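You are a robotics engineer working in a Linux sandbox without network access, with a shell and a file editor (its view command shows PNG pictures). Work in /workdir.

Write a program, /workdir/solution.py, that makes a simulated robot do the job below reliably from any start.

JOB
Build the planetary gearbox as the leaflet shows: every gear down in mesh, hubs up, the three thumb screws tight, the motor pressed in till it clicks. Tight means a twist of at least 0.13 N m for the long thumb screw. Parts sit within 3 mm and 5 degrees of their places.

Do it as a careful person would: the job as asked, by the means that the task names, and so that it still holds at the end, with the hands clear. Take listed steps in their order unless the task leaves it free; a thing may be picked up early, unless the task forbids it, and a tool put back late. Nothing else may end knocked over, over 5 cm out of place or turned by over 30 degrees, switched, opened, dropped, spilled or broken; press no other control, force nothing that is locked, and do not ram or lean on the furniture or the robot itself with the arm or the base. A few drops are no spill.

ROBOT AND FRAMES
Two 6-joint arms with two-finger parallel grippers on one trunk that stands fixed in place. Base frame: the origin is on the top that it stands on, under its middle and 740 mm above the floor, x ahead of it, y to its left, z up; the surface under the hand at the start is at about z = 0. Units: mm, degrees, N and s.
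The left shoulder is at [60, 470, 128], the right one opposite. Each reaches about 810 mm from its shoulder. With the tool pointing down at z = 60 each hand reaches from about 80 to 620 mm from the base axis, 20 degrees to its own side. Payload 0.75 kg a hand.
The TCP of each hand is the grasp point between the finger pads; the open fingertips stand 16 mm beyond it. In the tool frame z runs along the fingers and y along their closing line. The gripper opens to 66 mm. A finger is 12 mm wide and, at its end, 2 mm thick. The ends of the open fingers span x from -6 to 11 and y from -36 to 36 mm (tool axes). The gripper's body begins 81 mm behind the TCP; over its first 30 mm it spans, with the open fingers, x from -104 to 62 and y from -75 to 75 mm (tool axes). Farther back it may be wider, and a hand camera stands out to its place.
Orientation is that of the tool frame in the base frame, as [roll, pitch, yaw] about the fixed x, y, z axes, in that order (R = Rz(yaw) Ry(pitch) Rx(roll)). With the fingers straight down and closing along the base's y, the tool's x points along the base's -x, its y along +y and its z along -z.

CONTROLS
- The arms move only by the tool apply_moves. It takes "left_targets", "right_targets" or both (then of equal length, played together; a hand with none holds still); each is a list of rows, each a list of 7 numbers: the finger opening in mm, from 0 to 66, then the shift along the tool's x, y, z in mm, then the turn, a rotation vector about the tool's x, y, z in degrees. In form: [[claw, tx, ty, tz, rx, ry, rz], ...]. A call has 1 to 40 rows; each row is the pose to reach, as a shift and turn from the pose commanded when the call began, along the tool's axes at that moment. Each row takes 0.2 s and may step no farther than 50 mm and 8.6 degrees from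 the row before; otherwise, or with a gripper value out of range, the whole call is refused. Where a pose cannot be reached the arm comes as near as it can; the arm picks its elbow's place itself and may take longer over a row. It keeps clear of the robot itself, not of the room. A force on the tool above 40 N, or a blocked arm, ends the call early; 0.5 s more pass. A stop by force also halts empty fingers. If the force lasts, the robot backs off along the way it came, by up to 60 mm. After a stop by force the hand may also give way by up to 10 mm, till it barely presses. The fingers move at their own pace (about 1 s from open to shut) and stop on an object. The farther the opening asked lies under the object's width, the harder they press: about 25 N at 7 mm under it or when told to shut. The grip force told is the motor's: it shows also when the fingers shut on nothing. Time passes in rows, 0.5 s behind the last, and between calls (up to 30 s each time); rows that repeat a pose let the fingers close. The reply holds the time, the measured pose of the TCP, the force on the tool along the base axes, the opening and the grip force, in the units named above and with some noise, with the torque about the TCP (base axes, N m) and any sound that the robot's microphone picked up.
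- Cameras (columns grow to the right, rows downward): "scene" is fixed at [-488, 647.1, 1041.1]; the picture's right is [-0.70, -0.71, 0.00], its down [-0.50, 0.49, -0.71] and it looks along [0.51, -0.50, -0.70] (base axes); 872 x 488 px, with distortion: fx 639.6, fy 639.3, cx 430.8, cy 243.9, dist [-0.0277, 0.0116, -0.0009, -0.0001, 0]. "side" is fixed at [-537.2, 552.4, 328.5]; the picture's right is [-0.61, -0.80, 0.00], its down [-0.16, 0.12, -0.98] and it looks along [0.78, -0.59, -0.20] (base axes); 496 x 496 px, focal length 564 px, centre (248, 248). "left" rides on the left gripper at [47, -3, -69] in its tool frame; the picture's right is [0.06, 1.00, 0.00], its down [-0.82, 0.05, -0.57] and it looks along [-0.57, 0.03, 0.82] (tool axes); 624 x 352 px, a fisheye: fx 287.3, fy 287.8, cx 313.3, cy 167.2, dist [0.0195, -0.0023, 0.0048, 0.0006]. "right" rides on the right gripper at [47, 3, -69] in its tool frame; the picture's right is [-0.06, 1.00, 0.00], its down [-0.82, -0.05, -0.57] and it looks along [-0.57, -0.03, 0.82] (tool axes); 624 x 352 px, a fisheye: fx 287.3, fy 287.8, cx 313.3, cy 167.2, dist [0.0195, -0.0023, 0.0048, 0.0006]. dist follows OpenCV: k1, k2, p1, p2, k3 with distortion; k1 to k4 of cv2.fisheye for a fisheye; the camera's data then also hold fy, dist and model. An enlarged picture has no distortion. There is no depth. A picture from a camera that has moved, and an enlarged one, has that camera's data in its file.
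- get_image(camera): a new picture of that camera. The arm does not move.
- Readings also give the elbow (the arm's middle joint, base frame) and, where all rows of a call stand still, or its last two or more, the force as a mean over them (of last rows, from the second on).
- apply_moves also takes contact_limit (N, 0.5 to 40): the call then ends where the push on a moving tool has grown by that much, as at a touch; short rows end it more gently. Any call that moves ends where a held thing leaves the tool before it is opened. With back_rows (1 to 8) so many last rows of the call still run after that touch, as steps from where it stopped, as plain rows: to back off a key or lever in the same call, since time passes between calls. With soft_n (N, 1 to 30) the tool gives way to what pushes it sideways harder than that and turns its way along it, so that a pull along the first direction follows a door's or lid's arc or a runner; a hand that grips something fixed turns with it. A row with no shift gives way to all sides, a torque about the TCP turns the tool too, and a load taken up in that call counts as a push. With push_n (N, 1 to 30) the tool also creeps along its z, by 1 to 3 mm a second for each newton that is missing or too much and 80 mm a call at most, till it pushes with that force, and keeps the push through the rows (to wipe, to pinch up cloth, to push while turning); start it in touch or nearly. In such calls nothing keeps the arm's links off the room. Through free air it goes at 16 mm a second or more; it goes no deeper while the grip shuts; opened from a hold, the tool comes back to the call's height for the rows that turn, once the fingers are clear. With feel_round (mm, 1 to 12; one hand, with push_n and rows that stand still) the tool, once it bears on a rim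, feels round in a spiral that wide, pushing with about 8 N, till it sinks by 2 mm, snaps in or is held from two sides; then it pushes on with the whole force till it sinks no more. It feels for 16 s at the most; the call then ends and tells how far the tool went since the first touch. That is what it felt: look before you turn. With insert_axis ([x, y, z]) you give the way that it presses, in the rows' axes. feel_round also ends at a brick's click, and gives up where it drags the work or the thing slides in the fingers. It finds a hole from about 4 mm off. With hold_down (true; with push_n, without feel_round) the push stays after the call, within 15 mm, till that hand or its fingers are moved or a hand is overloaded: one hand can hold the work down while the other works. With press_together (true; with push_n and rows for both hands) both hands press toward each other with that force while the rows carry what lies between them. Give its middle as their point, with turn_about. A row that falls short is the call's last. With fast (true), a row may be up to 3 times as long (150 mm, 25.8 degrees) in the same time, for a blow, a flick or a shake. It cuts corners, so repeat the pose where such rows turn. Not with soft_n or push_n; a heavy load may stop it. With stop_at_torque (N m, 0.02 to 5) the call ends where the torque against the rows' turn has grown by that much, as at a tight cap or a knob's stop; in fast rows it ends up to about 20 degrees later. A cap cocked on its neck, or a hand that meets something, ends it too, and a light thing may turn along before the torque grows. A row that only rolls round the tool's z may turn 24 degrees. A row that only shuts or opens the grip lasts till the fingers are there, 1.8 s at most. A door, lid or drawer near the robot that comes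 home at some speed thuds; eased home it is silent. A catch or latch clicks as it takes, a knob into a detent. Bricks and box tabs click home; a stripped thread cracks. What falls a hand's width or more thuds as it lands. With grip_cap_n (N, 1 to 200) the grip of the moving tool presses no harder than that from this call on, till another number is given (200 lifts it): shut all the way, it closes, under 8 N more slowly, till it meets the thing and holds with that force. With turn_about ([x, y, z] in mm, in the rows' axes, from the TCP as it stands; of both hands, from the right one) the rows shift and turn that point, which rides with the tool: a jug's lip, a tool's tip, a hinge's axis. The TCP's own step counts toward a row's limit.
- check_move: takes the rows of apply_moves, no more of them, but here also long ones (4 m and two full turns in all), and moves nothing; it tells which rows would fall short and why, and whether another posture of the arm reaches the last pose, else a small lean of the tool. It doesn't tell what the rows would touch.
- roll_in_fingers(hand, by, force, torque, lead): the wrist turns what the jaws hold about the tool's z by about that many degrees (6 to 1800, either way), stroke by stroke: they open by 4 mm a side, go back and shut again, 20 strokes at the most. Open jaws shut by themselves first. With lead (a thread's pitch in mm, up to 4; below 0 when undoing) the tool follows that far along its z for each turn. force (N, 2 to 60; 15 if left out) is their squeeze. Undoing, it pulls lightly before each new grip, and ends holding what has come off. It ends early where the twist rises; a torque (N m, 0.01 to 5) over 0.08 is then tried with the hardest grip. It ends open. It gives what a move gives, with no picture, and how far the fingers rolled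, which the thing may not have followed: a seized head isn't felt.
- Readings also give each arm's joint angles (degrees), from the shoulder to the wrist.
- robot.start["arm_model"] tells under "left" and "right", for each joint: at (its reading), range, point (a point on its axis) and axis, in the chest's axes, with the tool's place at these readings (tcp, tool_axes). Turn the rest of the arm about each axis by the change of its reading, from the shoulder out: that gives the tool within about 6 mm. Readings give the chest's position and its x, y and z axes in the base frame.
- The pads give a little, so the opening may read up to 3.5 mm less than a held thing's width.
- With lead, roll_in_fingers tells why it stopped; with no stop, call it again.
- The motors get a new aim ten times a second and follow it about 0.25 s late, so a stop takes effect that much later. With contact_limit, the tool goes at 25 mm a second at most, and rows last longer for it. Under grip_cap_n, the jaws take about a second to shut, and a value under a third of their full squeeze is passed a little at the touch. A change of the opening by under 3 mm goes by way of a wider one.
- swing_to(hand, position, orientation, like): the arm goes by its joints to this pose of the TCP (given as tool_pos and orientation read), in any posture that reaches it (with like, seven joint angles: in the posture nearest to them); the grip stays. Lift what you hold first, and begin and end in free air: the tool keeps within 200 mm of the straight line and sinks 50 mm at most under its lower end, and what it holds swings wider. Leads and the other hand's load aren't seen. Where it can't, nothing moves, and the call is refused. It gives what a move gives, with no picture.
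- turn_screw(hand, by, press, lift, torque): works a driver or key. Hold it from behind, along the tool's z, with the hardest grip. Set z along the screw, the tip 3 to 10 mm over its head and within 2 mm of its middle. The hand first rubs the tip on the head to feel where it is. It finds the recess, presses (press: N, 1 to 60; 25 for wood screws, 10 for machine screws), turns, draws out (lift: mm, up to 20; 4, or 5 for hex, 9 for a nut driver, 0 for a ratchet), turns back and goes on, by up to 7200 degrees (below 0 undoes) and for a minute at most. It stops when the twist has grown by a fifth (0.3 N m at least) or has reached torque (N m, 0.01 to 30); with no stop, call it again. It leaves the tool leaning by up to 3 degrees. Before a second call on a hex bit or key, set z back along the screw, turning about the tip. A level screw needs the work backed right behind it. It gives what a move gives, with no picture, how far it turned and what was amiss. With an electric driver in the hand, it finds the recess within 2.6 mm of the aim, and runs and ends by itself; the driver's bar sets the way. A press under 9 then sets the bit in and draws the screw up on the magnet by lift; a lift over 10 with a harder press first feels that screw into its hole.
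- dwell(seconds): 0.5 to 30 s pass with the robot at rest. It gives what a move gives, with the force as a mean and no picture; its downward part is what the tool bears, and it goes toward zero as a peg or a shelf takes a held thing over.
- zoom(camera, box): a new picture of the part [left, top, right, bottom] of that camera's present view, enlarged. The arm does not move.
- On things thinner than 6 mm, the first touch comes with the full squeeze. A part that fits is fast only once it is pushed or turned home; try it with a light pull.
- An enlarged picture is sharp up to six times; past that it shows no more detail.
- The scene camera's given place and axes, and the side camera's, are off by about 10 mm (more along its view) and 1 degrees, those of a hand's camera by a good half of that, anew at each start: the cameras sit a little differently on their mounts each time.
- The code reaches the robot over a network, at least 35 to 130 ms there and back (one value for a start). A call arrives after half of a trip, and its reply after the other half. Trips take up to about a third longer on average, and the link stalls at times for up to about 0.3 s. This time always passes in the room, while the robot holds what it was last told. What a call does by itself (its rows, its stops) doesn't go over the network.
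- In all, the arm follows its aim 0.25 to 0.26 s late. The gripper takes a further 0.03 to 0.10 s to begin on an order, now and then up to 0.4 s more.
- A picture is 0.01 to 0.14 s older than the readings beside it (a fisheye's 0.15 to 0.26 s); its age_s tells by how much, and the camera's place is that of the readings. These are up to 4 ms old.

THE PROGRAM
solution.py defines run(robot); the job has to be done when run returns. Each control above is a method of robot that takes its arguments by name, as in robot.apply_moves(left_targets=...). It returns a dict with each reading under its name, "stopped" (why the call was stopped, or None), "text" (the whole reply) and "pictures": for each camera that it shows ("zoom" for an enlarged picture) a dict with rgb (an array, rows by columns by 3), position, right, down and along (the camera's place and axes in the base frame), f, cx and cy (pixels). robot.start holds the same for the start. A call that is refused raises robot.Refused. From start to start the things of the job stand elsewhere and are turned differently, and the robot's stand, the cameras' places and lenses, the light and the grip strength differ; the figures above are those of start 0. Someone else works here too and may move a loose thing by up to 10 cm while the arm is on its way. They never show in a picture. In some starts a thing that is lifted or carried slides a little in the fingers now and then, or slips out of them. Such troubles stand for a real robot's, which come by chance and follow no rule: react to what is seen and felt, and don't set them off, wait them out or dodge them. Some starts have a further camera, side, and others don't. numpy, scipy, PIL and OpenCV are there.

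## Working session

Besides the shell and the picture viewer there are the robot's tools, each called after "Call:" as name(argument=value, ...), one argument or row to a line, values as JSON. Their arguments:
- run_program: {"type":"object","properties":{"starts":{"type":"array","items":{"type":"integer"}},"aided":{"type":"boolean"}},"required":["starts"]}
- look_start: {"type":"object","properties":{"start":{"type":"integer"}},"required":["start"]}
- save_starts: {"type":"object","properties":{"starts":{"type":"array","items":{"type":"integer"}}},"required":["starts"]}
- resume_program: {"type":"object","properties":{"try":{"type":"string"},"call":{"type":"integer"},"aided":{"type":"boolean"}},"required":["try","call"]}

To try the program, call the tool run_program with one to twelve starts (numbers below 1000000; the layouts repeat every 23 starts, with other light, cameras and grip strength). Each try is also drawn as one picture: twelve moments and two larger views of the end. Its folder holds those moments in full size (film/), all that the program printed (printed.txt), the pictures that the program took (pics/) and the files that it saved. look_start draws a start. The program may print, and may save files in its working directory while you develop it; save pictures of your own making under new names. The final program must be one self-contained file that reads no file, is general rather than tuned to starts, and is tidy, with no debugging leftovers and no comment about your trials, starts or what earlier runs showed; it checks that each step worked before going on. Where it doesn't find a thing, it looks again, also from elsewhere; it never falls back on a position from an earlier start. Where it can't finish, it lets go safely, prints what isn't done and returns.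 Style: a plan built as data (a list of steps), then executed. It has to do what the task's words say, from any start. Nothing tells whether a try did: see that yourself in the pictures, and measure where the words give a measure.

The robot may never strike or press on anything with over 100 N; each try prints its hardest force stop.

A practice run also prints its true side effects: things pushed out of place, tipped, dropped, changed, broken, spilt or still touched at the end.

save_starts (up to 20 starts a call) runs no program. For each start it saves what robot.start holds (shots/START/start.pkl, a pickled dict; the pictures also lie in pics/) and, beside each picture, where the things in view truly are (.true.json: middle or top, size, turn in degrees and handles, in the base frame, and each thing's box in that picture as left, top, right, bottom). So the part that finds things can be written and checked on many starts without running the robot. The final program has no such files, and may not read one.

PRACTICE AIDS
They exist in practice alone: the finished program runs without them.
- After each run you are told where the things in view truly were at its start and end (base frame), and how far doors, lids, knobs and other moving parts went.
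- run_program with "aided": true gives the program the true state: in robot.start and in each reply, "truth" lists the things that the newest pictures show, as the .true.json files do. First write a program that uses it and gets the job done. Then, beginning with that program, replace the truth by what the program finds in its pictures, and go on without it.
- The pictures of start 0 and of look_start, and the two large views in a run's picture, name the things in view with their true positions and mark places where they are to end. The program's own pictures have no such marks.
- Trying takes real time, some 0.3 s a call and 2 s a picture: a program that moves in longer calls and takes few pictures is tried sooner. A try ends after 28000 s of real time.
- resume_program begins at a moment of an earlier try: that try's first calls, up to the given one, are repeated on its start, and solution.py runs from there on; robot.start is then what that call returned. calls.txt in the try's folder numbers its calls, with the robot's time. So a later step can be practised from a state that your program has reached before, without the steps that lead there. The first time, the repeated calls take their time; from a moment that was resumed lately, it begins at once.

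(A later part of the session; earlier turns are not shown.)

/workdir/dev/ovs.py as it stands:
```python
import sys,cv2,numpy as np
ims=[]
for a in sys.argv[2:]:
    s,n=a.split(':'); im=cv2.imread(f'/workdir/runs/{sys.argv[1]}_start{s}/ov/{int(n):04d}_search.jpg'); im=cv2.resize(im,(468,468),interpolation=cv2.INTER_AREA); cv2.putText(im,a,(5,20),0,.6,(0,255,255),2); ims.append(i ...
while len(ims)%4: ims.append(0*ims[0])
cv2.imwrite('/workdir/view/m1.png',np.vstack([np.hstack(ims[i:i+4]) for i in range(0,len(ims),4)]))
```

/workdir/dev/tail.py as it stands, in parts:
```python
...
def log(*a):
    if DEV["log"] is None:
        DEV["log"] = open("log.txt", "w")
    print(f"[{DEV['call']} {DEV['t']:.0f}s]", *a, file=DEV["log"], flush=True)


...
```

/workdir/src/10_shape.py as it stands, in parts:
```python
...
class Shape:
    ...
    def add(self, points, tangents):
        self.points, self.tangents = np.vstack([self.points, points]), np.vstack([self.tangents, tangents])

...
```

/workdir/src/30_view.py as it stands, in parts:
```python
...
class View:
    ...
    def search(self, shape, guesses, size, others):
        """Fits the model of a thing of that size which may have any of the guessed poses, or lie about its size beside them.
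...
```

View /workdir/view/m1.png

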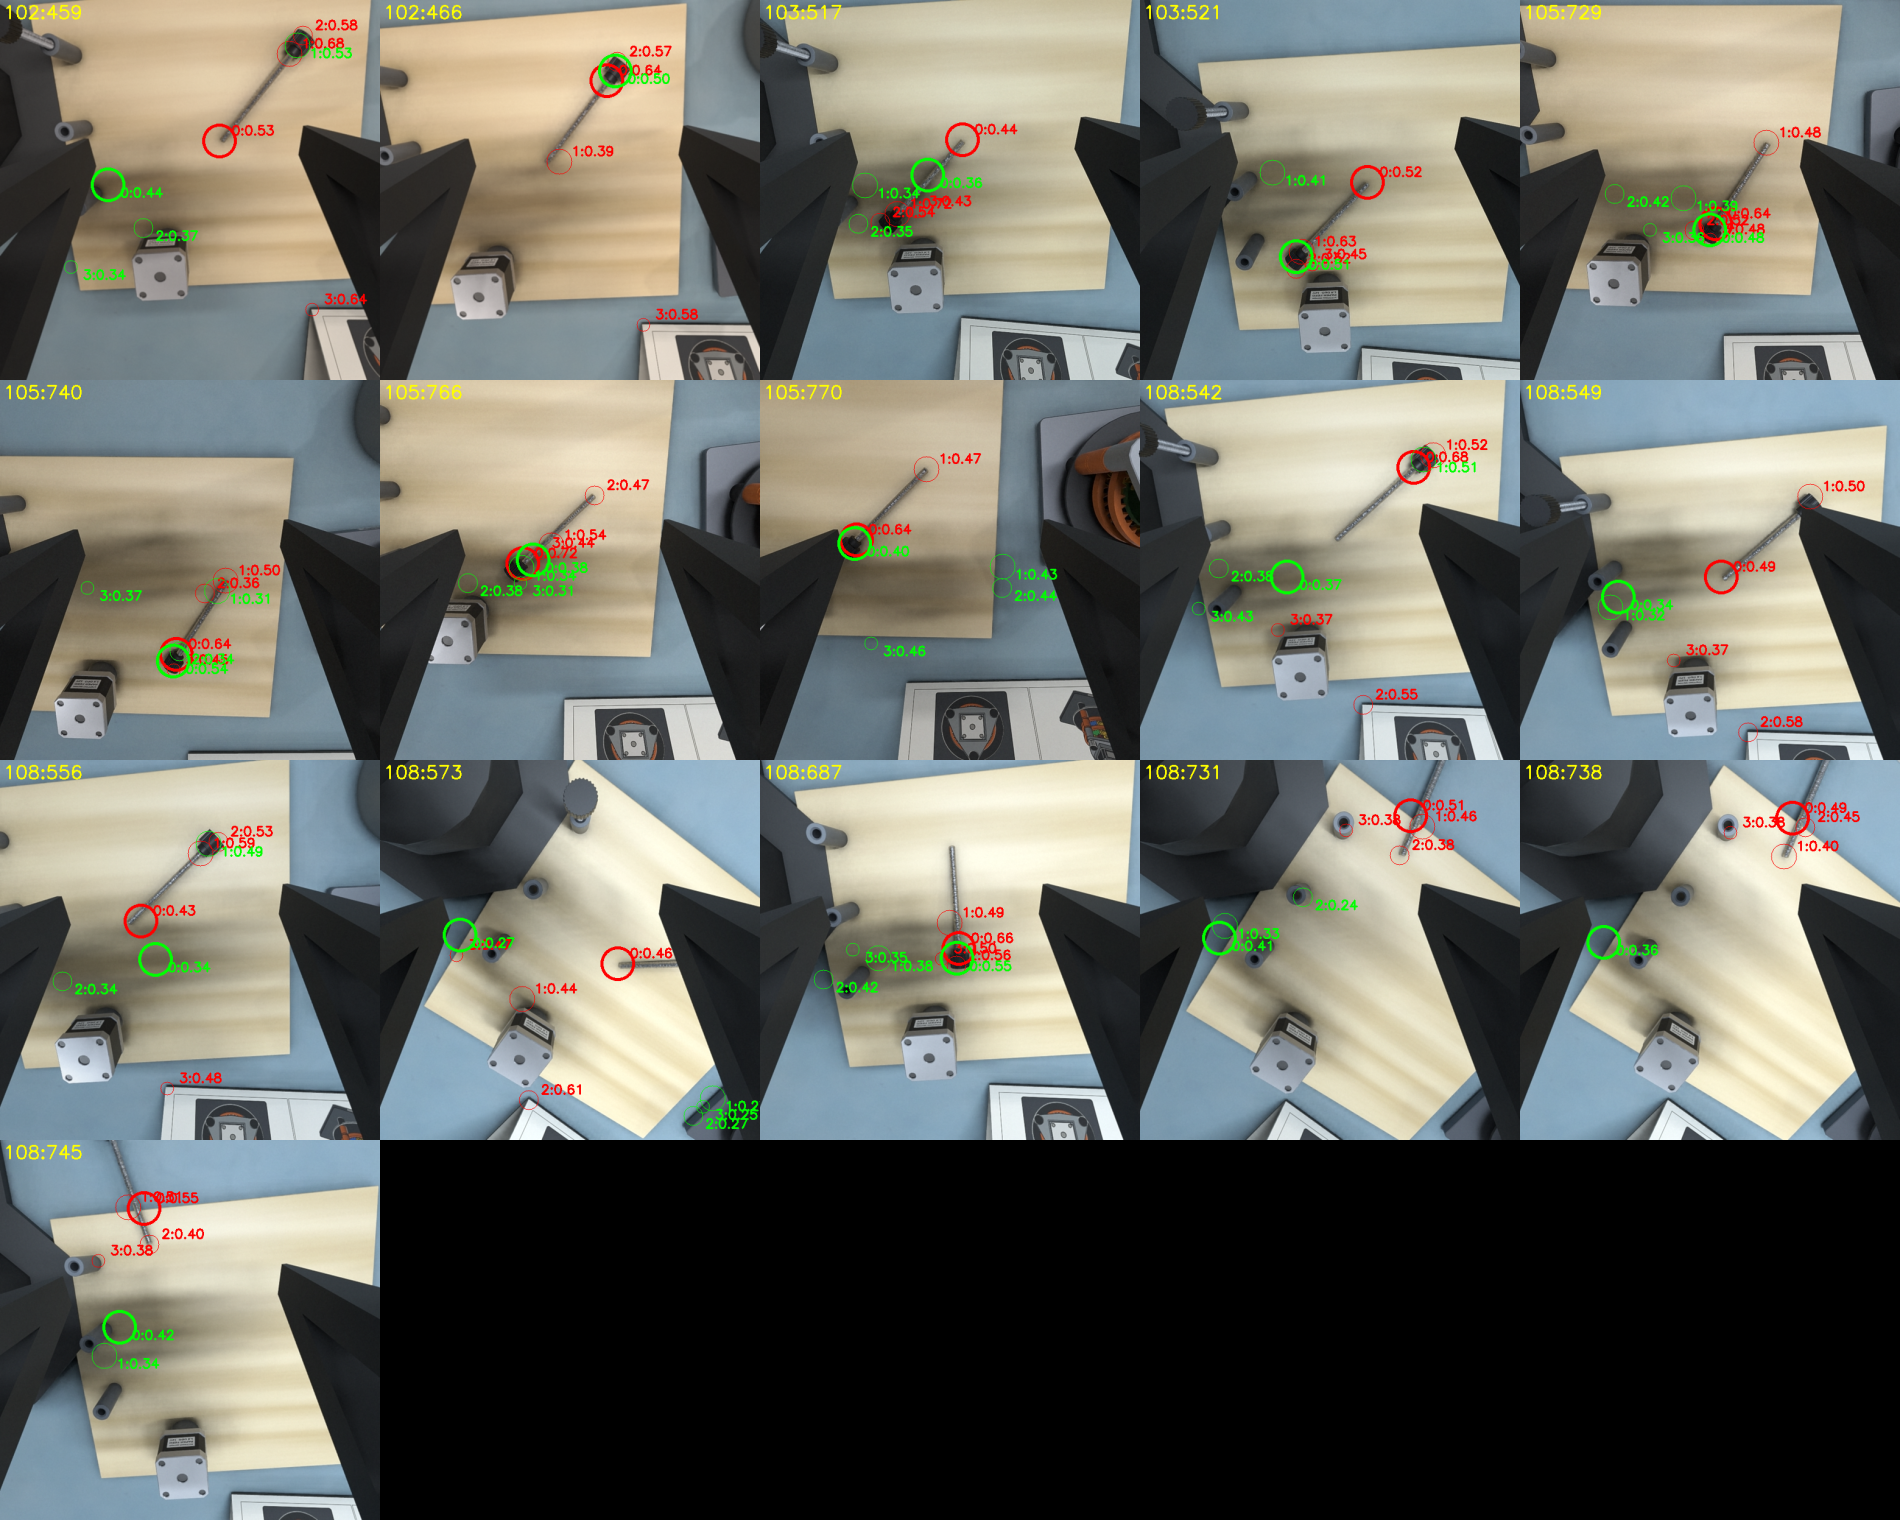

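```bash
cd /workdir; python3 - <<'EOF'
import re,glob,collections,numpy as np
Z=collections.defaultdict(list)
for f in sorted(glob.glob('/workdir/runs/028_start*/log.txt')):
    seen=set()
    for l in open(f):
        if '===== 1 ' in l: break
        m=re.search(r'admit ([a-z ]+) missing (\d) \[(.*?)\].* tilt (\d+) span',l)
        if m:
            key=(m[1],m[2]); 
            if key in seen or int(m[2])=={'planet gear':6,'ring gear':2,'thumb screw':3}.get(m[1],1): continue
            seen.add(key); Z[m[1]].append((float(m[3].split()[2]),int(m[4])))
for k,v in Z.items(): v=np.array(v); print(k,len(v),np.percentile(v[:,0],[0,10,50,90,100]).round(1),'tilt max',v[:,1].max())
EOF
grep -h "admit motor missing 0" runs/028_start10[45]/log.txt | cut -c1-140 | head -8
awk '/TUMBLE blue/{p=1} p' runs/028_start109/log.txt | grep "DROP\|identify\|search\|TRUTH\|admit\|TROUBLE\|fit blue" | head -24 | cut -c1-150
python3 dev/ovs.py 028 108:545 108:559 108:602 103:560 $(ls runs/028_start109/ov | head -4 | sed 's/_search.jpg//; s/^0*/109:/')
```

```text
green carrier 12 [ 8.1  8.3  9.4 10.2 10.2] tilt max 0.0
ring gear 24 [ 8.5  9.2 10.  10.3 10.5] tilt max 0.0
blue carrier 12 [ 8.9  9.2 10.  10.8 10.9] tilt max 0.0
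sun gear 12 [8.2 8.3 8.8 9.1 9.8] tilt max 1.0
bearing 12 [ 9.3  9.4  9.8 10.4 10.5] tilt max 1.0
planet gear 72 [ 5.9  6.7  8.1  9.4 11.8] tilt max 1.0
lid 12 [ 8.4  8.6  9.2 10.2 11.5] tilt max 0.0
motor 12 [28.  28.3 30.3 34.9 37.3] tilt max 3.0
thumb screw 36 [ 6.2  7.8  9.1 10.6 12.4] tilt max 2.0
[56 116s]   admit motor missing 0 [ 248.56 -285.99   34.9 ] yaw -0.5 tilt [ 0.19 -0.36] tilt 0 span [12.4 74.7]
[805 1408s]   admit motor missing 0 [ 50.91 162.52  45.76] yaw 89.1 tilt [-3.23 -0.44] tilt 3 span [23.2 86.6]
[852 1500s]   admit motor missing 0 [ 51.16 164.75  44.53] yaw 89.0 tilt [-3.09 -0.24] tilt 3 span [21.9 85.3]
[901 1579s]   admit motor missing 0 [ 51.34 160.95  43.56] yaw 89.1 tilt [-3.25 -0.4 ] tilt 3 span [21.  84.4]
[946 1661s]   admit motor missing 0 [ 51.14 162.53  46.56] yaw 89.0 tilt [-3.06 -0.27] tilt 3 span [24.  87.3]
[999 1750s]   admit motor missing 0 [ 51.45 163.14  36.09] yaw -1.0 tilt [ 0.33 -3.46] tilt 3 span [13.5 77. ]
[1048 1826s]   admit motor missing 0 [ 51.24 162.37  46.23] yaw 89.0 tilt [-3.13 -0.33] tilt 3 span [23.6 87. ]
[1097 1901s]   admit motor missing 0 [ 51.19 161.39  44.94] yaw 89.0 tilt [-3.09 -0.36] tilt 3 span [22.3 85.7]
[122 206s] DROP blue carrier [ 91.75 172.9   72.79] yaw 0.7 tilt [-21.85   0.36]
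[129 220s]       TRUTH blue planet carrier [103.0, 219.0, 39.0] tilt 101 z [0.0, 77.0]
[129 220s]     identify blue carrier at 100 237 4
[132 225s]       search: 0.24 n333 paint 0.5 3.9s
[136 235s]     identify blue carrier at 101 236 4
[139 240s]       search: 0.30 n331 paint 1.0 3.8s
[143 252s]     identify blue carrier at 105 226 4
[146 257s]       search: 0.22 n351 paint 1.0 4.3s
[150 270s]     identify blue carrier at 96 243 4
[153 274s]       search: 0.30 n317 paint 0.8 4.1s
[153 274s]     identify blue carrier at 55 230 4
[156 282s]       search: 0.12 n182 paint 0.5 3.5s
[158 290s]       fit blue carrier: 0.18 n404 paint 0.8 d [ 1.77 -8.56 12.62] [ 0.51  0.38 -6.17] chi 3.0 f503 0.8s
[160 294s]     identify blue carrier at 97 237 4
[163 298s]       search: 0.29 n289 paint 0.8 4.3s
[163 298s]     identify blue carrier at 138 224 4
[166 306s]       search: 0.21 n359 paint 1.0 4.1s
[166 306s]     identify blue carrier at 54 238 4
[169 314s]       search: 0.10 n265 paint 0.0 3.9s
[177 334s]     identify blue carrier at 111 219 4
[180 338s]       search: 0.20 n361 paint 0.1 3.9s
[231 424s]   TROUBLE in find : no blue carrier is to be seen
[234 431s]     identify blue carrier at 100 236 4
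[237 436s]       search: 0.30 n336 paint 1.0 4.0s
```

View /workdir/view/m1.png

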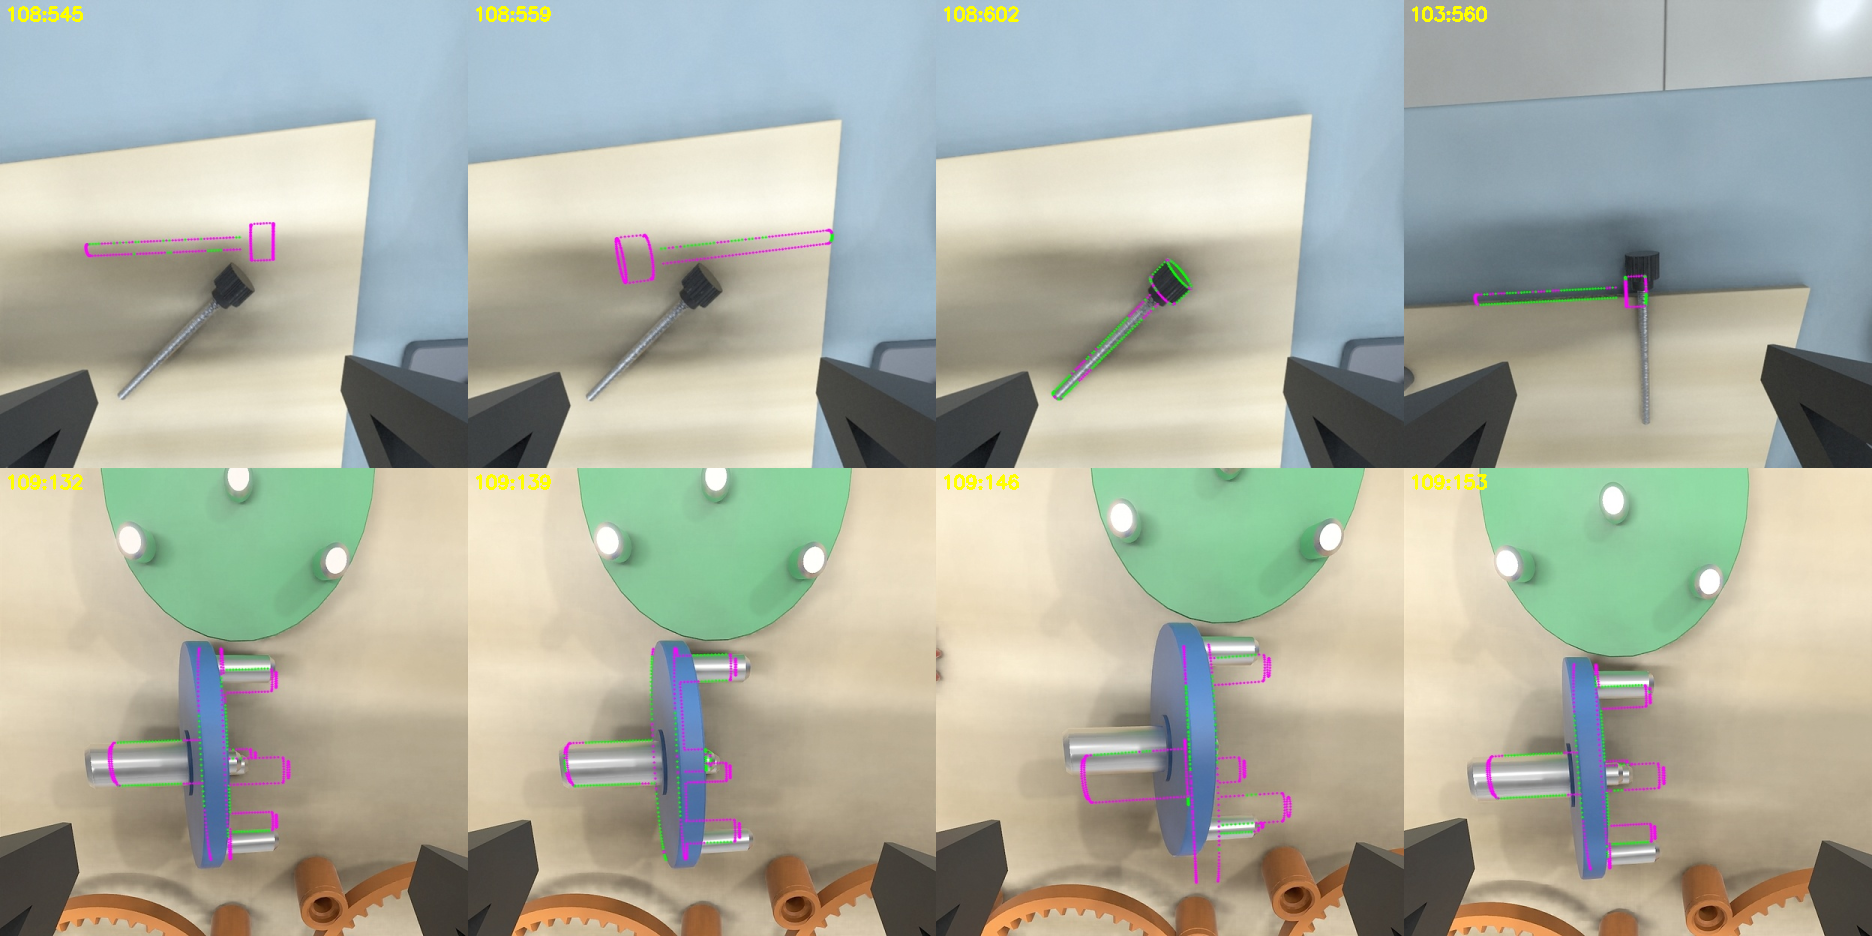

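```bash
cd /workdir; wc -l src/*.py; cat src/60_cell.py
```

```text
   99 src/00_head.py
  118 src/10_shape.py
  312 src/20_models.py
  286 src/30_view.py
  155 src/40_belief.py
  260 src/50_arm.py
  327 src/60_cell.py
  352 src/70_build.py
   37 src/80_plan.py
 1946 total

# ---------------------------------------------------------------- seeing and getting about

VANTAGES = ((170, 150), (190, 310), (70, 335), (70, 190), (150, 360), (30, 260), (110, 100), (270, 230), (270, 60))
GAUGING = ((0, 0, 134, 0, 0), (0, 30, 114, -70, 0), (10, -40, 104, 35, 12), (0, 110, 154, -50, -10))


def hull(part):
    """Points of the base frame that enclose the part."""
    ring = [polar(part.kind.radius, a) for a in range(0, 360, 30)]
    return carry(part.place(), [[0, 0, -part.kind.below], *([x, y, z] for x, y in ring for z in (0, part.kind.height))])


def resting(shape, R, about, point):
    """The pose of a shape that is turned by R and rests at the point's height, with that spot of it over the point."""
    T = R @ pose(p=-about)
    return raised(pose(p=point) @ T, -shape.span(T)[0])


def keep_off(way, point, centre, distance):
    """Bends the way so that this point of the tool comes no nearer to an upright axis than it need."""
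    rays = [(carry(T, point) - centre) * (1, 1, 0) for T in way]
    least = min(distance, norm(rays[0]), norm(rays[-1]))
    return [pose(p=ray * max(0.0, least / norm(ray) - 1)) @ T for T, ray in zip(way, rays)]


class Cell:
    """The two arms and all that they know of the table."""

    def __init__(self, robot):
        self.belief = Belief()
        self.arms = {side: Arm(robot, side, self.belief) for side in ("left", "right")}
        self.stand = Part(self.belief, STAND, None, flat(180), spread(0.3, 0.05, 0))
        self.loose, self.built, self.holders, self.active = [], [self.stand], [], None
        self.homes, self.last_seen, self.front, self.upset = [], {}, 999.0, False

    def things(self, near, distance, without=None):
        """The shapes and poses of what stands within that distance of a point."""
        things = [(p.kind.shape, p.place()) for p in self.built + self.loose if p is not without]
        things += self.holders + [holder for p in self.loose for holder in p.holder()]
        return [(shape, T) for shape, T in things if norm(T[:2, 3] - near[:2]) < distance]

    # seeing

    def blur(self, frame, node, shape):
        """The errors of a fit that its edges do not show: those of the lens and of the model."""
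        middle = shape.points.mean(0)
        eye = inv(self.belief.between(frame, node)[0])[:3, 3] - middle
        angle = math.degrees(0.08 / norm(shape.points - middle, axis=1).mean())
        noise = spread(0.05 + 0.0003 * norm(eye), angle, angle)
        noise[:3, :3] += 0.003 ** 2 * np.outer(eye, eye)
        return adjoint(pose(p=middle)) @ noise @ adjoint(pose(p=middle)).T

    def screens(self, arm, place, without=None):
        """What may hide a thing at that place from the arm's camera."""
        back = inv(arm.camera.place())
        things = self.things(place[:3, 3], 130, without) + [(p.kind.shape, p.place()) for p in [arm.held] if p not in (None, without)]
        return [(finger_shape(round(arm.width)), back @ arm.place(), 1.5), *((shape, back @ T, 0.6) for shape, T in things)]

    def observe(self, arm, view, part, least=0.33):
        """Fits the part to the picture and learns from it, if it is there. A surprise is put down to the part's moving."""
        shape, others = part.kind.shape, self.screens(arm, part.place(), part)
        T, noise = self.belief.between(arm.camera, part)[0], self.blur(arm.camera, part, shape)
        doubt = self.belief.doubt(arm.camera, part) + noise
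        fit = view.locate(shape, T, doubt, others)
        if not fit.beats(least):
            return False
        change = untwist(inv(T) @ fit.T)
        if change @ np.linalg.solve(doubt, change) > 4.5 ** 2:
            part.loosen(np.diag(change ** 2))
            if part in self.built:
                self.stand.loosen(spread((norm(change[:2]), norm(change[:2]), 0), 0, math.degrees(change[5])))
            fit = view.fit(shape, T, doubt + np.diag(change ** 2), others, fit.T)
        self.belief.learn(arm.camera, part, fit, noise)
        return True

    def look(self, arm, part, margin=1.25, least=0.33):
        return self.observe(arm, arm.picture(hull(part), margin), part, least)

    def seek(self, arm, part, doubts, margin=1.25, about=(0, 0, 0)):
        """Looks for the part at its place, and then farther and farther from it."""
        for doubt in doubts:
            part.loosen(doubt, about)
            if self.look(arm, part, margin):
                return True
        return False

    def look_at_work(self, arm):
        """Sees the gearbox anew, and what the hand holds over it."""
        covers = [p for p in self.built if p.kind in (BLUE, GREEN, LID)]
        marks = [p for p in self.built if p.kind in (STAND, RING) or p in covers[-1:]]
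        for part in marks[1:]:
            part.loosen(spread(0.07, 0.1, 2 if part.kind in (BLUE, GREEN) else 0.15))
        top = marks[-1].place()[2, 3] + marks[-1].kind.height
        frame = carry(self.stand.place(), [[*polar(60, a), z] for a in range(0, 360, 30) for z in (top - 25, top)])
        for shift, turned_by, margin in ((0.2, 0.15, 1.0), (4, 3, 1.1), (14, 8, 1.5), (35, 12, 2.5)):
            self.stand.loosen(spread((shift, shift, 0), 0, turned_by))
            view = arm.picture(frame, margin)
            if any([self.observe(arm, view, part, 0.33 if shift < 5 else 0.4) for part in marks[::-1]]):
                return shift < 5 or self.look_at_work(arm)
        raise Lost("the gearbox is not to be seen")

    def spot(self, arm, view, kind):
        """Adds the parts of that kind which the picture shows and which are not yet known."""
        camera = arm.camera.place()
        known = [carry(p.place(), p.kind.shape.points) for p in self.built + self.loose]
        for score, x, y, yaw in Plan(view, camera, kind.rests + kind.level, known).spot(kind.outline, self.missing(kind) + 2):
            if self.missing(kind) < 1 or score < (0.18 if kind.outline.colour else 0.3):
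                break
            if any(norm(p.place()[:2, 3] - (x, y)) < 14 for p in self.loose):
                continue
            place = flat(x, y, kind.rests, yaw)
            ray = carry(inv(place), camera[:3, 3]) - (0, 0, kind.level)
            doubt = spread(2, 0.7, 120)
            doubt[:3, :3] += 5 ** 2 * np.outer(ray, ray) / ray[2] ** 2
            others = self.screens(arm, place)
            if kind.holder:
                others.append((holder_shape(*kind.holder), inv(camera) @ place, 2))
            fit = view.locate(kind.shape, inv(camera) @ place, doubt, others)
            if fit.beats(0.25) and (not kind.outline.colour or view.painted_share(kind.shape, fit.T, others) > 0.4):
                self.admit(arm, kind, fit, doubt * np.r_[np.ones(5), 0.002], kind.sure)

    def admit(self, arm, kind, fit, doubt, least, viewpoints=()):
        """Adds the part that the fit shows, if a closer picture bears it out, and so does one from each further viewpoint."""
        part = Part(self.belief, kind, arm.camera, fit.T, doubt)
        part.hang_on(None)
        if not self.look(arm, part, 1.5, least):
            return
        for T in viewpoints:
            self.travel(arm, T, rest=4)
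            part.loosen(spread(1.5, 3, 3), kind.middle)
            if not self.look(arm, part, 1.5, least):
                return
        self.loose.append(part)

    def leads(self, arm, view, kind):
        """Where the picture suggests that a fallen part lies, on the table or on the gearbox: (x, y, the level under it)."""
        camera, fell, back = arm.camera.place(), self.last_seen[kind], inv(arm.place())
        known = [(shape, inv(camera) @ T) for shape, T in self.things(fell, 999)
                 if shape.colour == kind.shape.colour or not kind.outline.colour]
        heaps = Plan(view, camera, BOARD + 10, known).heaps(kind.shape.colour, kind.radius, 8)
        heaps = sorted(heaps, key=lambda heap: -heap[0] / (100 + norm(heap[1:] - fell[:2])))
        points = [np.array([x, y, BOARD + 10]) for score, x, y in heaps if score > 0.03 and x < self.front + 20]
        points = [p for p in points if not finger_shape(66).hides(carry(back, [p]), carry(back, camera[:3, 3]), 2)][:3]
        top = np.r_[self.stand.middle()[:2], max(p.middle()[2] for p in self.built if p.kind is not SCREW) + 12]
        leads = [(x, y, BOARD / 2) for x, y, _ in points]
        for point in [*points, top] if norm(fell[:2] - top[:2]) < 100 else []:
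            over = point + (point - camera[:3, 3]) * (top[2] - point[2]) / (point[2] - camera[2, 3])
            leads += [over - (0, 0, 10)] * int(norm(over - top) < 70)
        return leads

    def viewpoints(self, arm, x, y, z):
        """The poses with the open fingers at that point, or over it, that the arm can take."""
        for T in sorted((tips_at(x, y, z, yaw) for yaw in range(-140, 141, 70)), key=arm.strain):
            T = raised(T, max(0.0, self.clear_height(arm, T) - T[2, 3]))
            if self.room(T, 66, BOARD) > 0 and arm.reaches([T], 66):
                yield T

    def identify(self, kind, x, y, level):
        """Adds the part that lies about there, any way up, if pictures from two sides show one."""
        arm, foot, least = self.arm_at(y), np.array([x, y, level]), 0.36 if kind.outline.colour else kind.sure
        arm.opening = 66.0
        viewpoints = self.viewpoints(arm, x, y, level + 15 + 2 * kind.size)
        for T in itertools.islice(viewpoints, 1):
            self.travel(arm, T, rest=4)
            view = arm.picture([foot + (*polar(1.7 * kind.size, a), 15) for a in range(0, 360, 45)])
            about = kind.shape.paint.mean(0) if kind.shape.colour else kind.middle
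            guesses = [inv(arm.camera.place()) @ resting(kind.shape, R, about, foot) for R in orientations(kind.shape.period)]
            fit = view.search(kind.shape, guesses, kind.size, self.screens(arm, pose(p=foot)))
            if fit.beats(least - 0.05):
                self.admit(arm, kind, fit, spread(4, 3, 3), least, itertools.islice(viewpoints, 1))

    def hunt(self, x, y, kind):
        """Looks round that place for a part that has fallen."""
        for lead in self.leads(*self.overlook(x, y), kind):
            with contextlib.suppress(Trouble):
                if self.missing(kind) > 0:
                    self.identify(kind, *lead)

    def missing(self, kind):
        held = [arm.held for arm in self.arms.values() if arm.held]
        return kind.count - sum(p.kind is kind for p in self.built + self.loose + held)

    def overlook(self, x, y):
        """A wide picture from high over that place."""
        arm = self.arm_at(y)
        arm.opening = 66.0
        self.travel(arm, min((tips_at(x, y, 195, yaw * arm.sign, 20) for yaw in (0, -40, -80)), key=arm.strain), rest=4)
        return arm, arm.picture(carry(arm.camera.place(), [[-0.62, -0.62, 1], [0.62, 0.62, 1]] * np.array(100)), 1.0)

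    def scan(self, x, y):
        arm, view = self.overlook(x, y)
        for kind in LOOSE:
            if self.missing(kind) > 0:
                self.spot(arm, view, kind)

    def find(self, kind):
        """The loose part of that kind that is nearest to the stand; looks round if any is not known."""
        near = self.last_seen.setdefault(kind, self.stand.middle())[:2]
        best = np.clip(near - (40, 0), (70, -330), (270, 330))
        places = [(x, sign * y) for x, y in VANTAGES for sign in (1, -1)] + [tuple(best)] * int(norm(best) > 150)
        for x, y in sorted(places, key=lambda place: (place[1] * near[1] < 0, norm(place - best))):
            if self.missing(kind) > 0 and self.upset and kind is not BEARING:
                self.hunt(x, y, kind)
            if self.missing(kind) > 0:
                self.scan(x, y)
        parts = [p for p in self.loose if p.kind is kind]
        if not parts:
            self.upset = bool(self.homes)
            raise Trouble(f"no {kind.name} is to be seen")
        return min(parts, key=lambda p: norm(p.place()[:2, 3] - self.stand.place()[:2, 3]))

    # getting about

    def arm_at(self, y):
        """The arm on that side, with the other one out of its way."""
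        arm = self.arms["left" if y > 0 else "right"]
        if self.active not in (None, arm):
            self.park(self.active)
        self.active = arm
        return arm

    def park(self, arm):
        self.travel(arm, tips_at(200, 320 * arm.sign, 205))

    def clear_height(self, arm, T):
        """The height of the TCP at which the hand, at that pose, passes over everything with what it holds."""
        points = [BODY.points[::2], finger_shape(round(arm.opening)).points[::6]]
        if arm.held:
            points.append(carry(arm.held.local, arm.held.kind.shape.points[::3]))
        points = carry(T, np.vstack(points))
        lift = 56 - points[:, 2].min()
        for shape, place in self.things(T[:3, 3], 330):
            solid = carry(place, shape.points)
            middle = solid.mean(0)
            over = norm(points[:, :2] - middle[:2], axis=1) < norm(solid[:, :2] - middle[:2], axis=1).max() + 25
            lift = (solid[:, 2].max() - points[over, 2]).max(initial=lift)
        return T[2, 3] + lift + 16

    def room(self, T, opening, floor, without=None):
        """How far the hand, at that pose, keeps from the table, the leaflet and all that is known."""
        fingers, body = finger_shape(round(opening)), carry(T, BODY.points)
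        room = min(fingers.span(T)[0] - floor, body[:, 2].min() - BOARD, (self.front + 0.6 * body[:, 2] - body[:, 0]).min())
        for shape, place in self.things(T[:3, 3], 260, without):
            if room > 0:
                room = min(room, BODY.room_to(shape, inv(T) @ place) - 3, fingers.room_to(shape, inv(T) @ place))
        return room

    def travel(self, arm, goal, rest=0):
        """Goes up, across and down to the goal, round the trunk and over all that is known."""
        if not arm.pinned:
            arm.rise_to(max(arm.place()[2, 3] + 8, self.clear_height(arm, arm.place())))
            arm.swing(raised(arm.place(), 4))
        start = arm.place()
        halfway = arm.halfway(start, goal)
        way = [start, *between(start, halfway, 18), *between(halfway, goal, 18)]
        way = keep_off(keep_off(way, WRIST, arm.chain.points[1], 195), (0, 0, 0), (0, 0, 0), 145)
        run = np.cumsum([0] + [norm(B[:2, 3] - A[:2, 3]) for A, B in zip(way, way[1:])])
        if run[-1] < 12:
            return arm.follow(way[1:], rest)
        needs = np.array([self.clear_height(arm, T) for T in way])
        needs[[0, -1]] = np.maximum(needs[[0, -1]], (start[2, 3], goal[2, 3]))
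        rising = np.maximum.accumulate(needs)
        heights = np.minimum(rising, np.maximum.accumulate(needs[::-1])[::-1])
        heights = (heights[None] - 0.9 * np.abs(run[None] - run[:, None])).max(1)
        way = [raised(T, z - T[2, 3]) for T, z in zip(way, heights)]
        arm.follow([*between(start, way[0], 15), *way, *between(way[-1], goal, 15)], rest)

    # getting to know the robot and the table

    def gauge_camera(self, arm):
        """Finds how the camera sits on the hand, from where it sees the fingers."""
        good = 0
        for opening in (46, 62, 30, 54, 38):
            arm.grip(opening, rest=3)
            shape = finger_shape(opening)
            view = arm.picture(carry(arm.place(), [[3, side * (opening / 2 + 16), 5] for side in (-1, 1)]), 1.2)
            T, noise = self.belief.between(arm.camera, arm.fingers)[0], self.blur(arm.camera, arm.fingers, shape)
            fit = view.locate(shape, T, self.belief.doubt(arm.camera, arm.fingers) + noise)
            if fit.score > 0.5:
                self.belief.learn(arm.camera, arm.fingers, fit, noise)
                good += 1
            if good == 2:
                return
        raise Trouble(f"the {arm.side} camera does not show the fingers")

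    def find_work(self):
        """Finds the gearbox, or its bare stand, from high above."""
        mark = [p for p in self.built if p.kind in (STAND, RING, LID)][-1]
        kind, z, yaw = mark.kind, mark.place()[2, 3], yaw_of(mark.place())
        for place in ((150, 40), (150, -40), (230, 60), (230, -60)):
            arm, view = self.overlook(*place)
            camera = arm.camera.place()
            for _, x, y, _ in Plan(view, camera, z + kind.level, []).spot(kind.outline, 2):
                fit = view.locate(kind.shape, inv(camera) @ flat(x, y, z, yaw), spread((5, 5, 8), 3, 120), self.screens(arm, camera)[:1])
                if fit.score > STAND.sure:
                    found = upright(camera @ fit.T) @ self.belief.between(mark, self.stand)[0]
                    self.stand.local = flat(*found[:2, 3], 0, yaw_of(found))
                    return self.stand.loosen(spread((25, 25, 0), 0, 5))
        raise Lost("the stand is not to be seen")

    def gauge_arm(self, arm):
        """Finds how far the joints stand off their readings, from views of the stand in different postures."""
        (x, y), misses = self.stand.place()[:2, 3], 0
        for dx, dy, z, yaw, lean in GAUGING:
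            self.travel(arm, tips_at(x + dx, y + arm.sign * dy, z, arm.sign * yaw, lean), rest=4)
            if not self.look(arm, self.stand, 0.9):
                self.stand.loosen(spread((3, 3, 0), 0, 2))
                misses += 1
        if misses > 1:
            raise Lost("the stand is not to be seen")

    def survey(self, _):
        """Gauges the cameras and the arms, and finds the stand and the parts."""
        for arm in self.arms.values():
            arm.swing(tips_at(200, 320 * arm.sign, 205))
            self.gauge_camera(arm)
        self.find_work()
        for sign in (self.active.sign, -self.active.sign):
            self.gauge_arm(self.arm_at(sign))
            for x, y in VANTAGES[:4]:
                self.scan(x, sign * y)
        for kind in LOOSE:
            self.last_seen[kind] = next((p for p in self.loose if p.kind is kind), self.stand).middle()
            self.find(kind)
        self.homes = [(p.kind, upright(p.place())) for p in self.loose]
        self.front = max(hull(p)[:, 0].max() for p in self.loose) + 30
```

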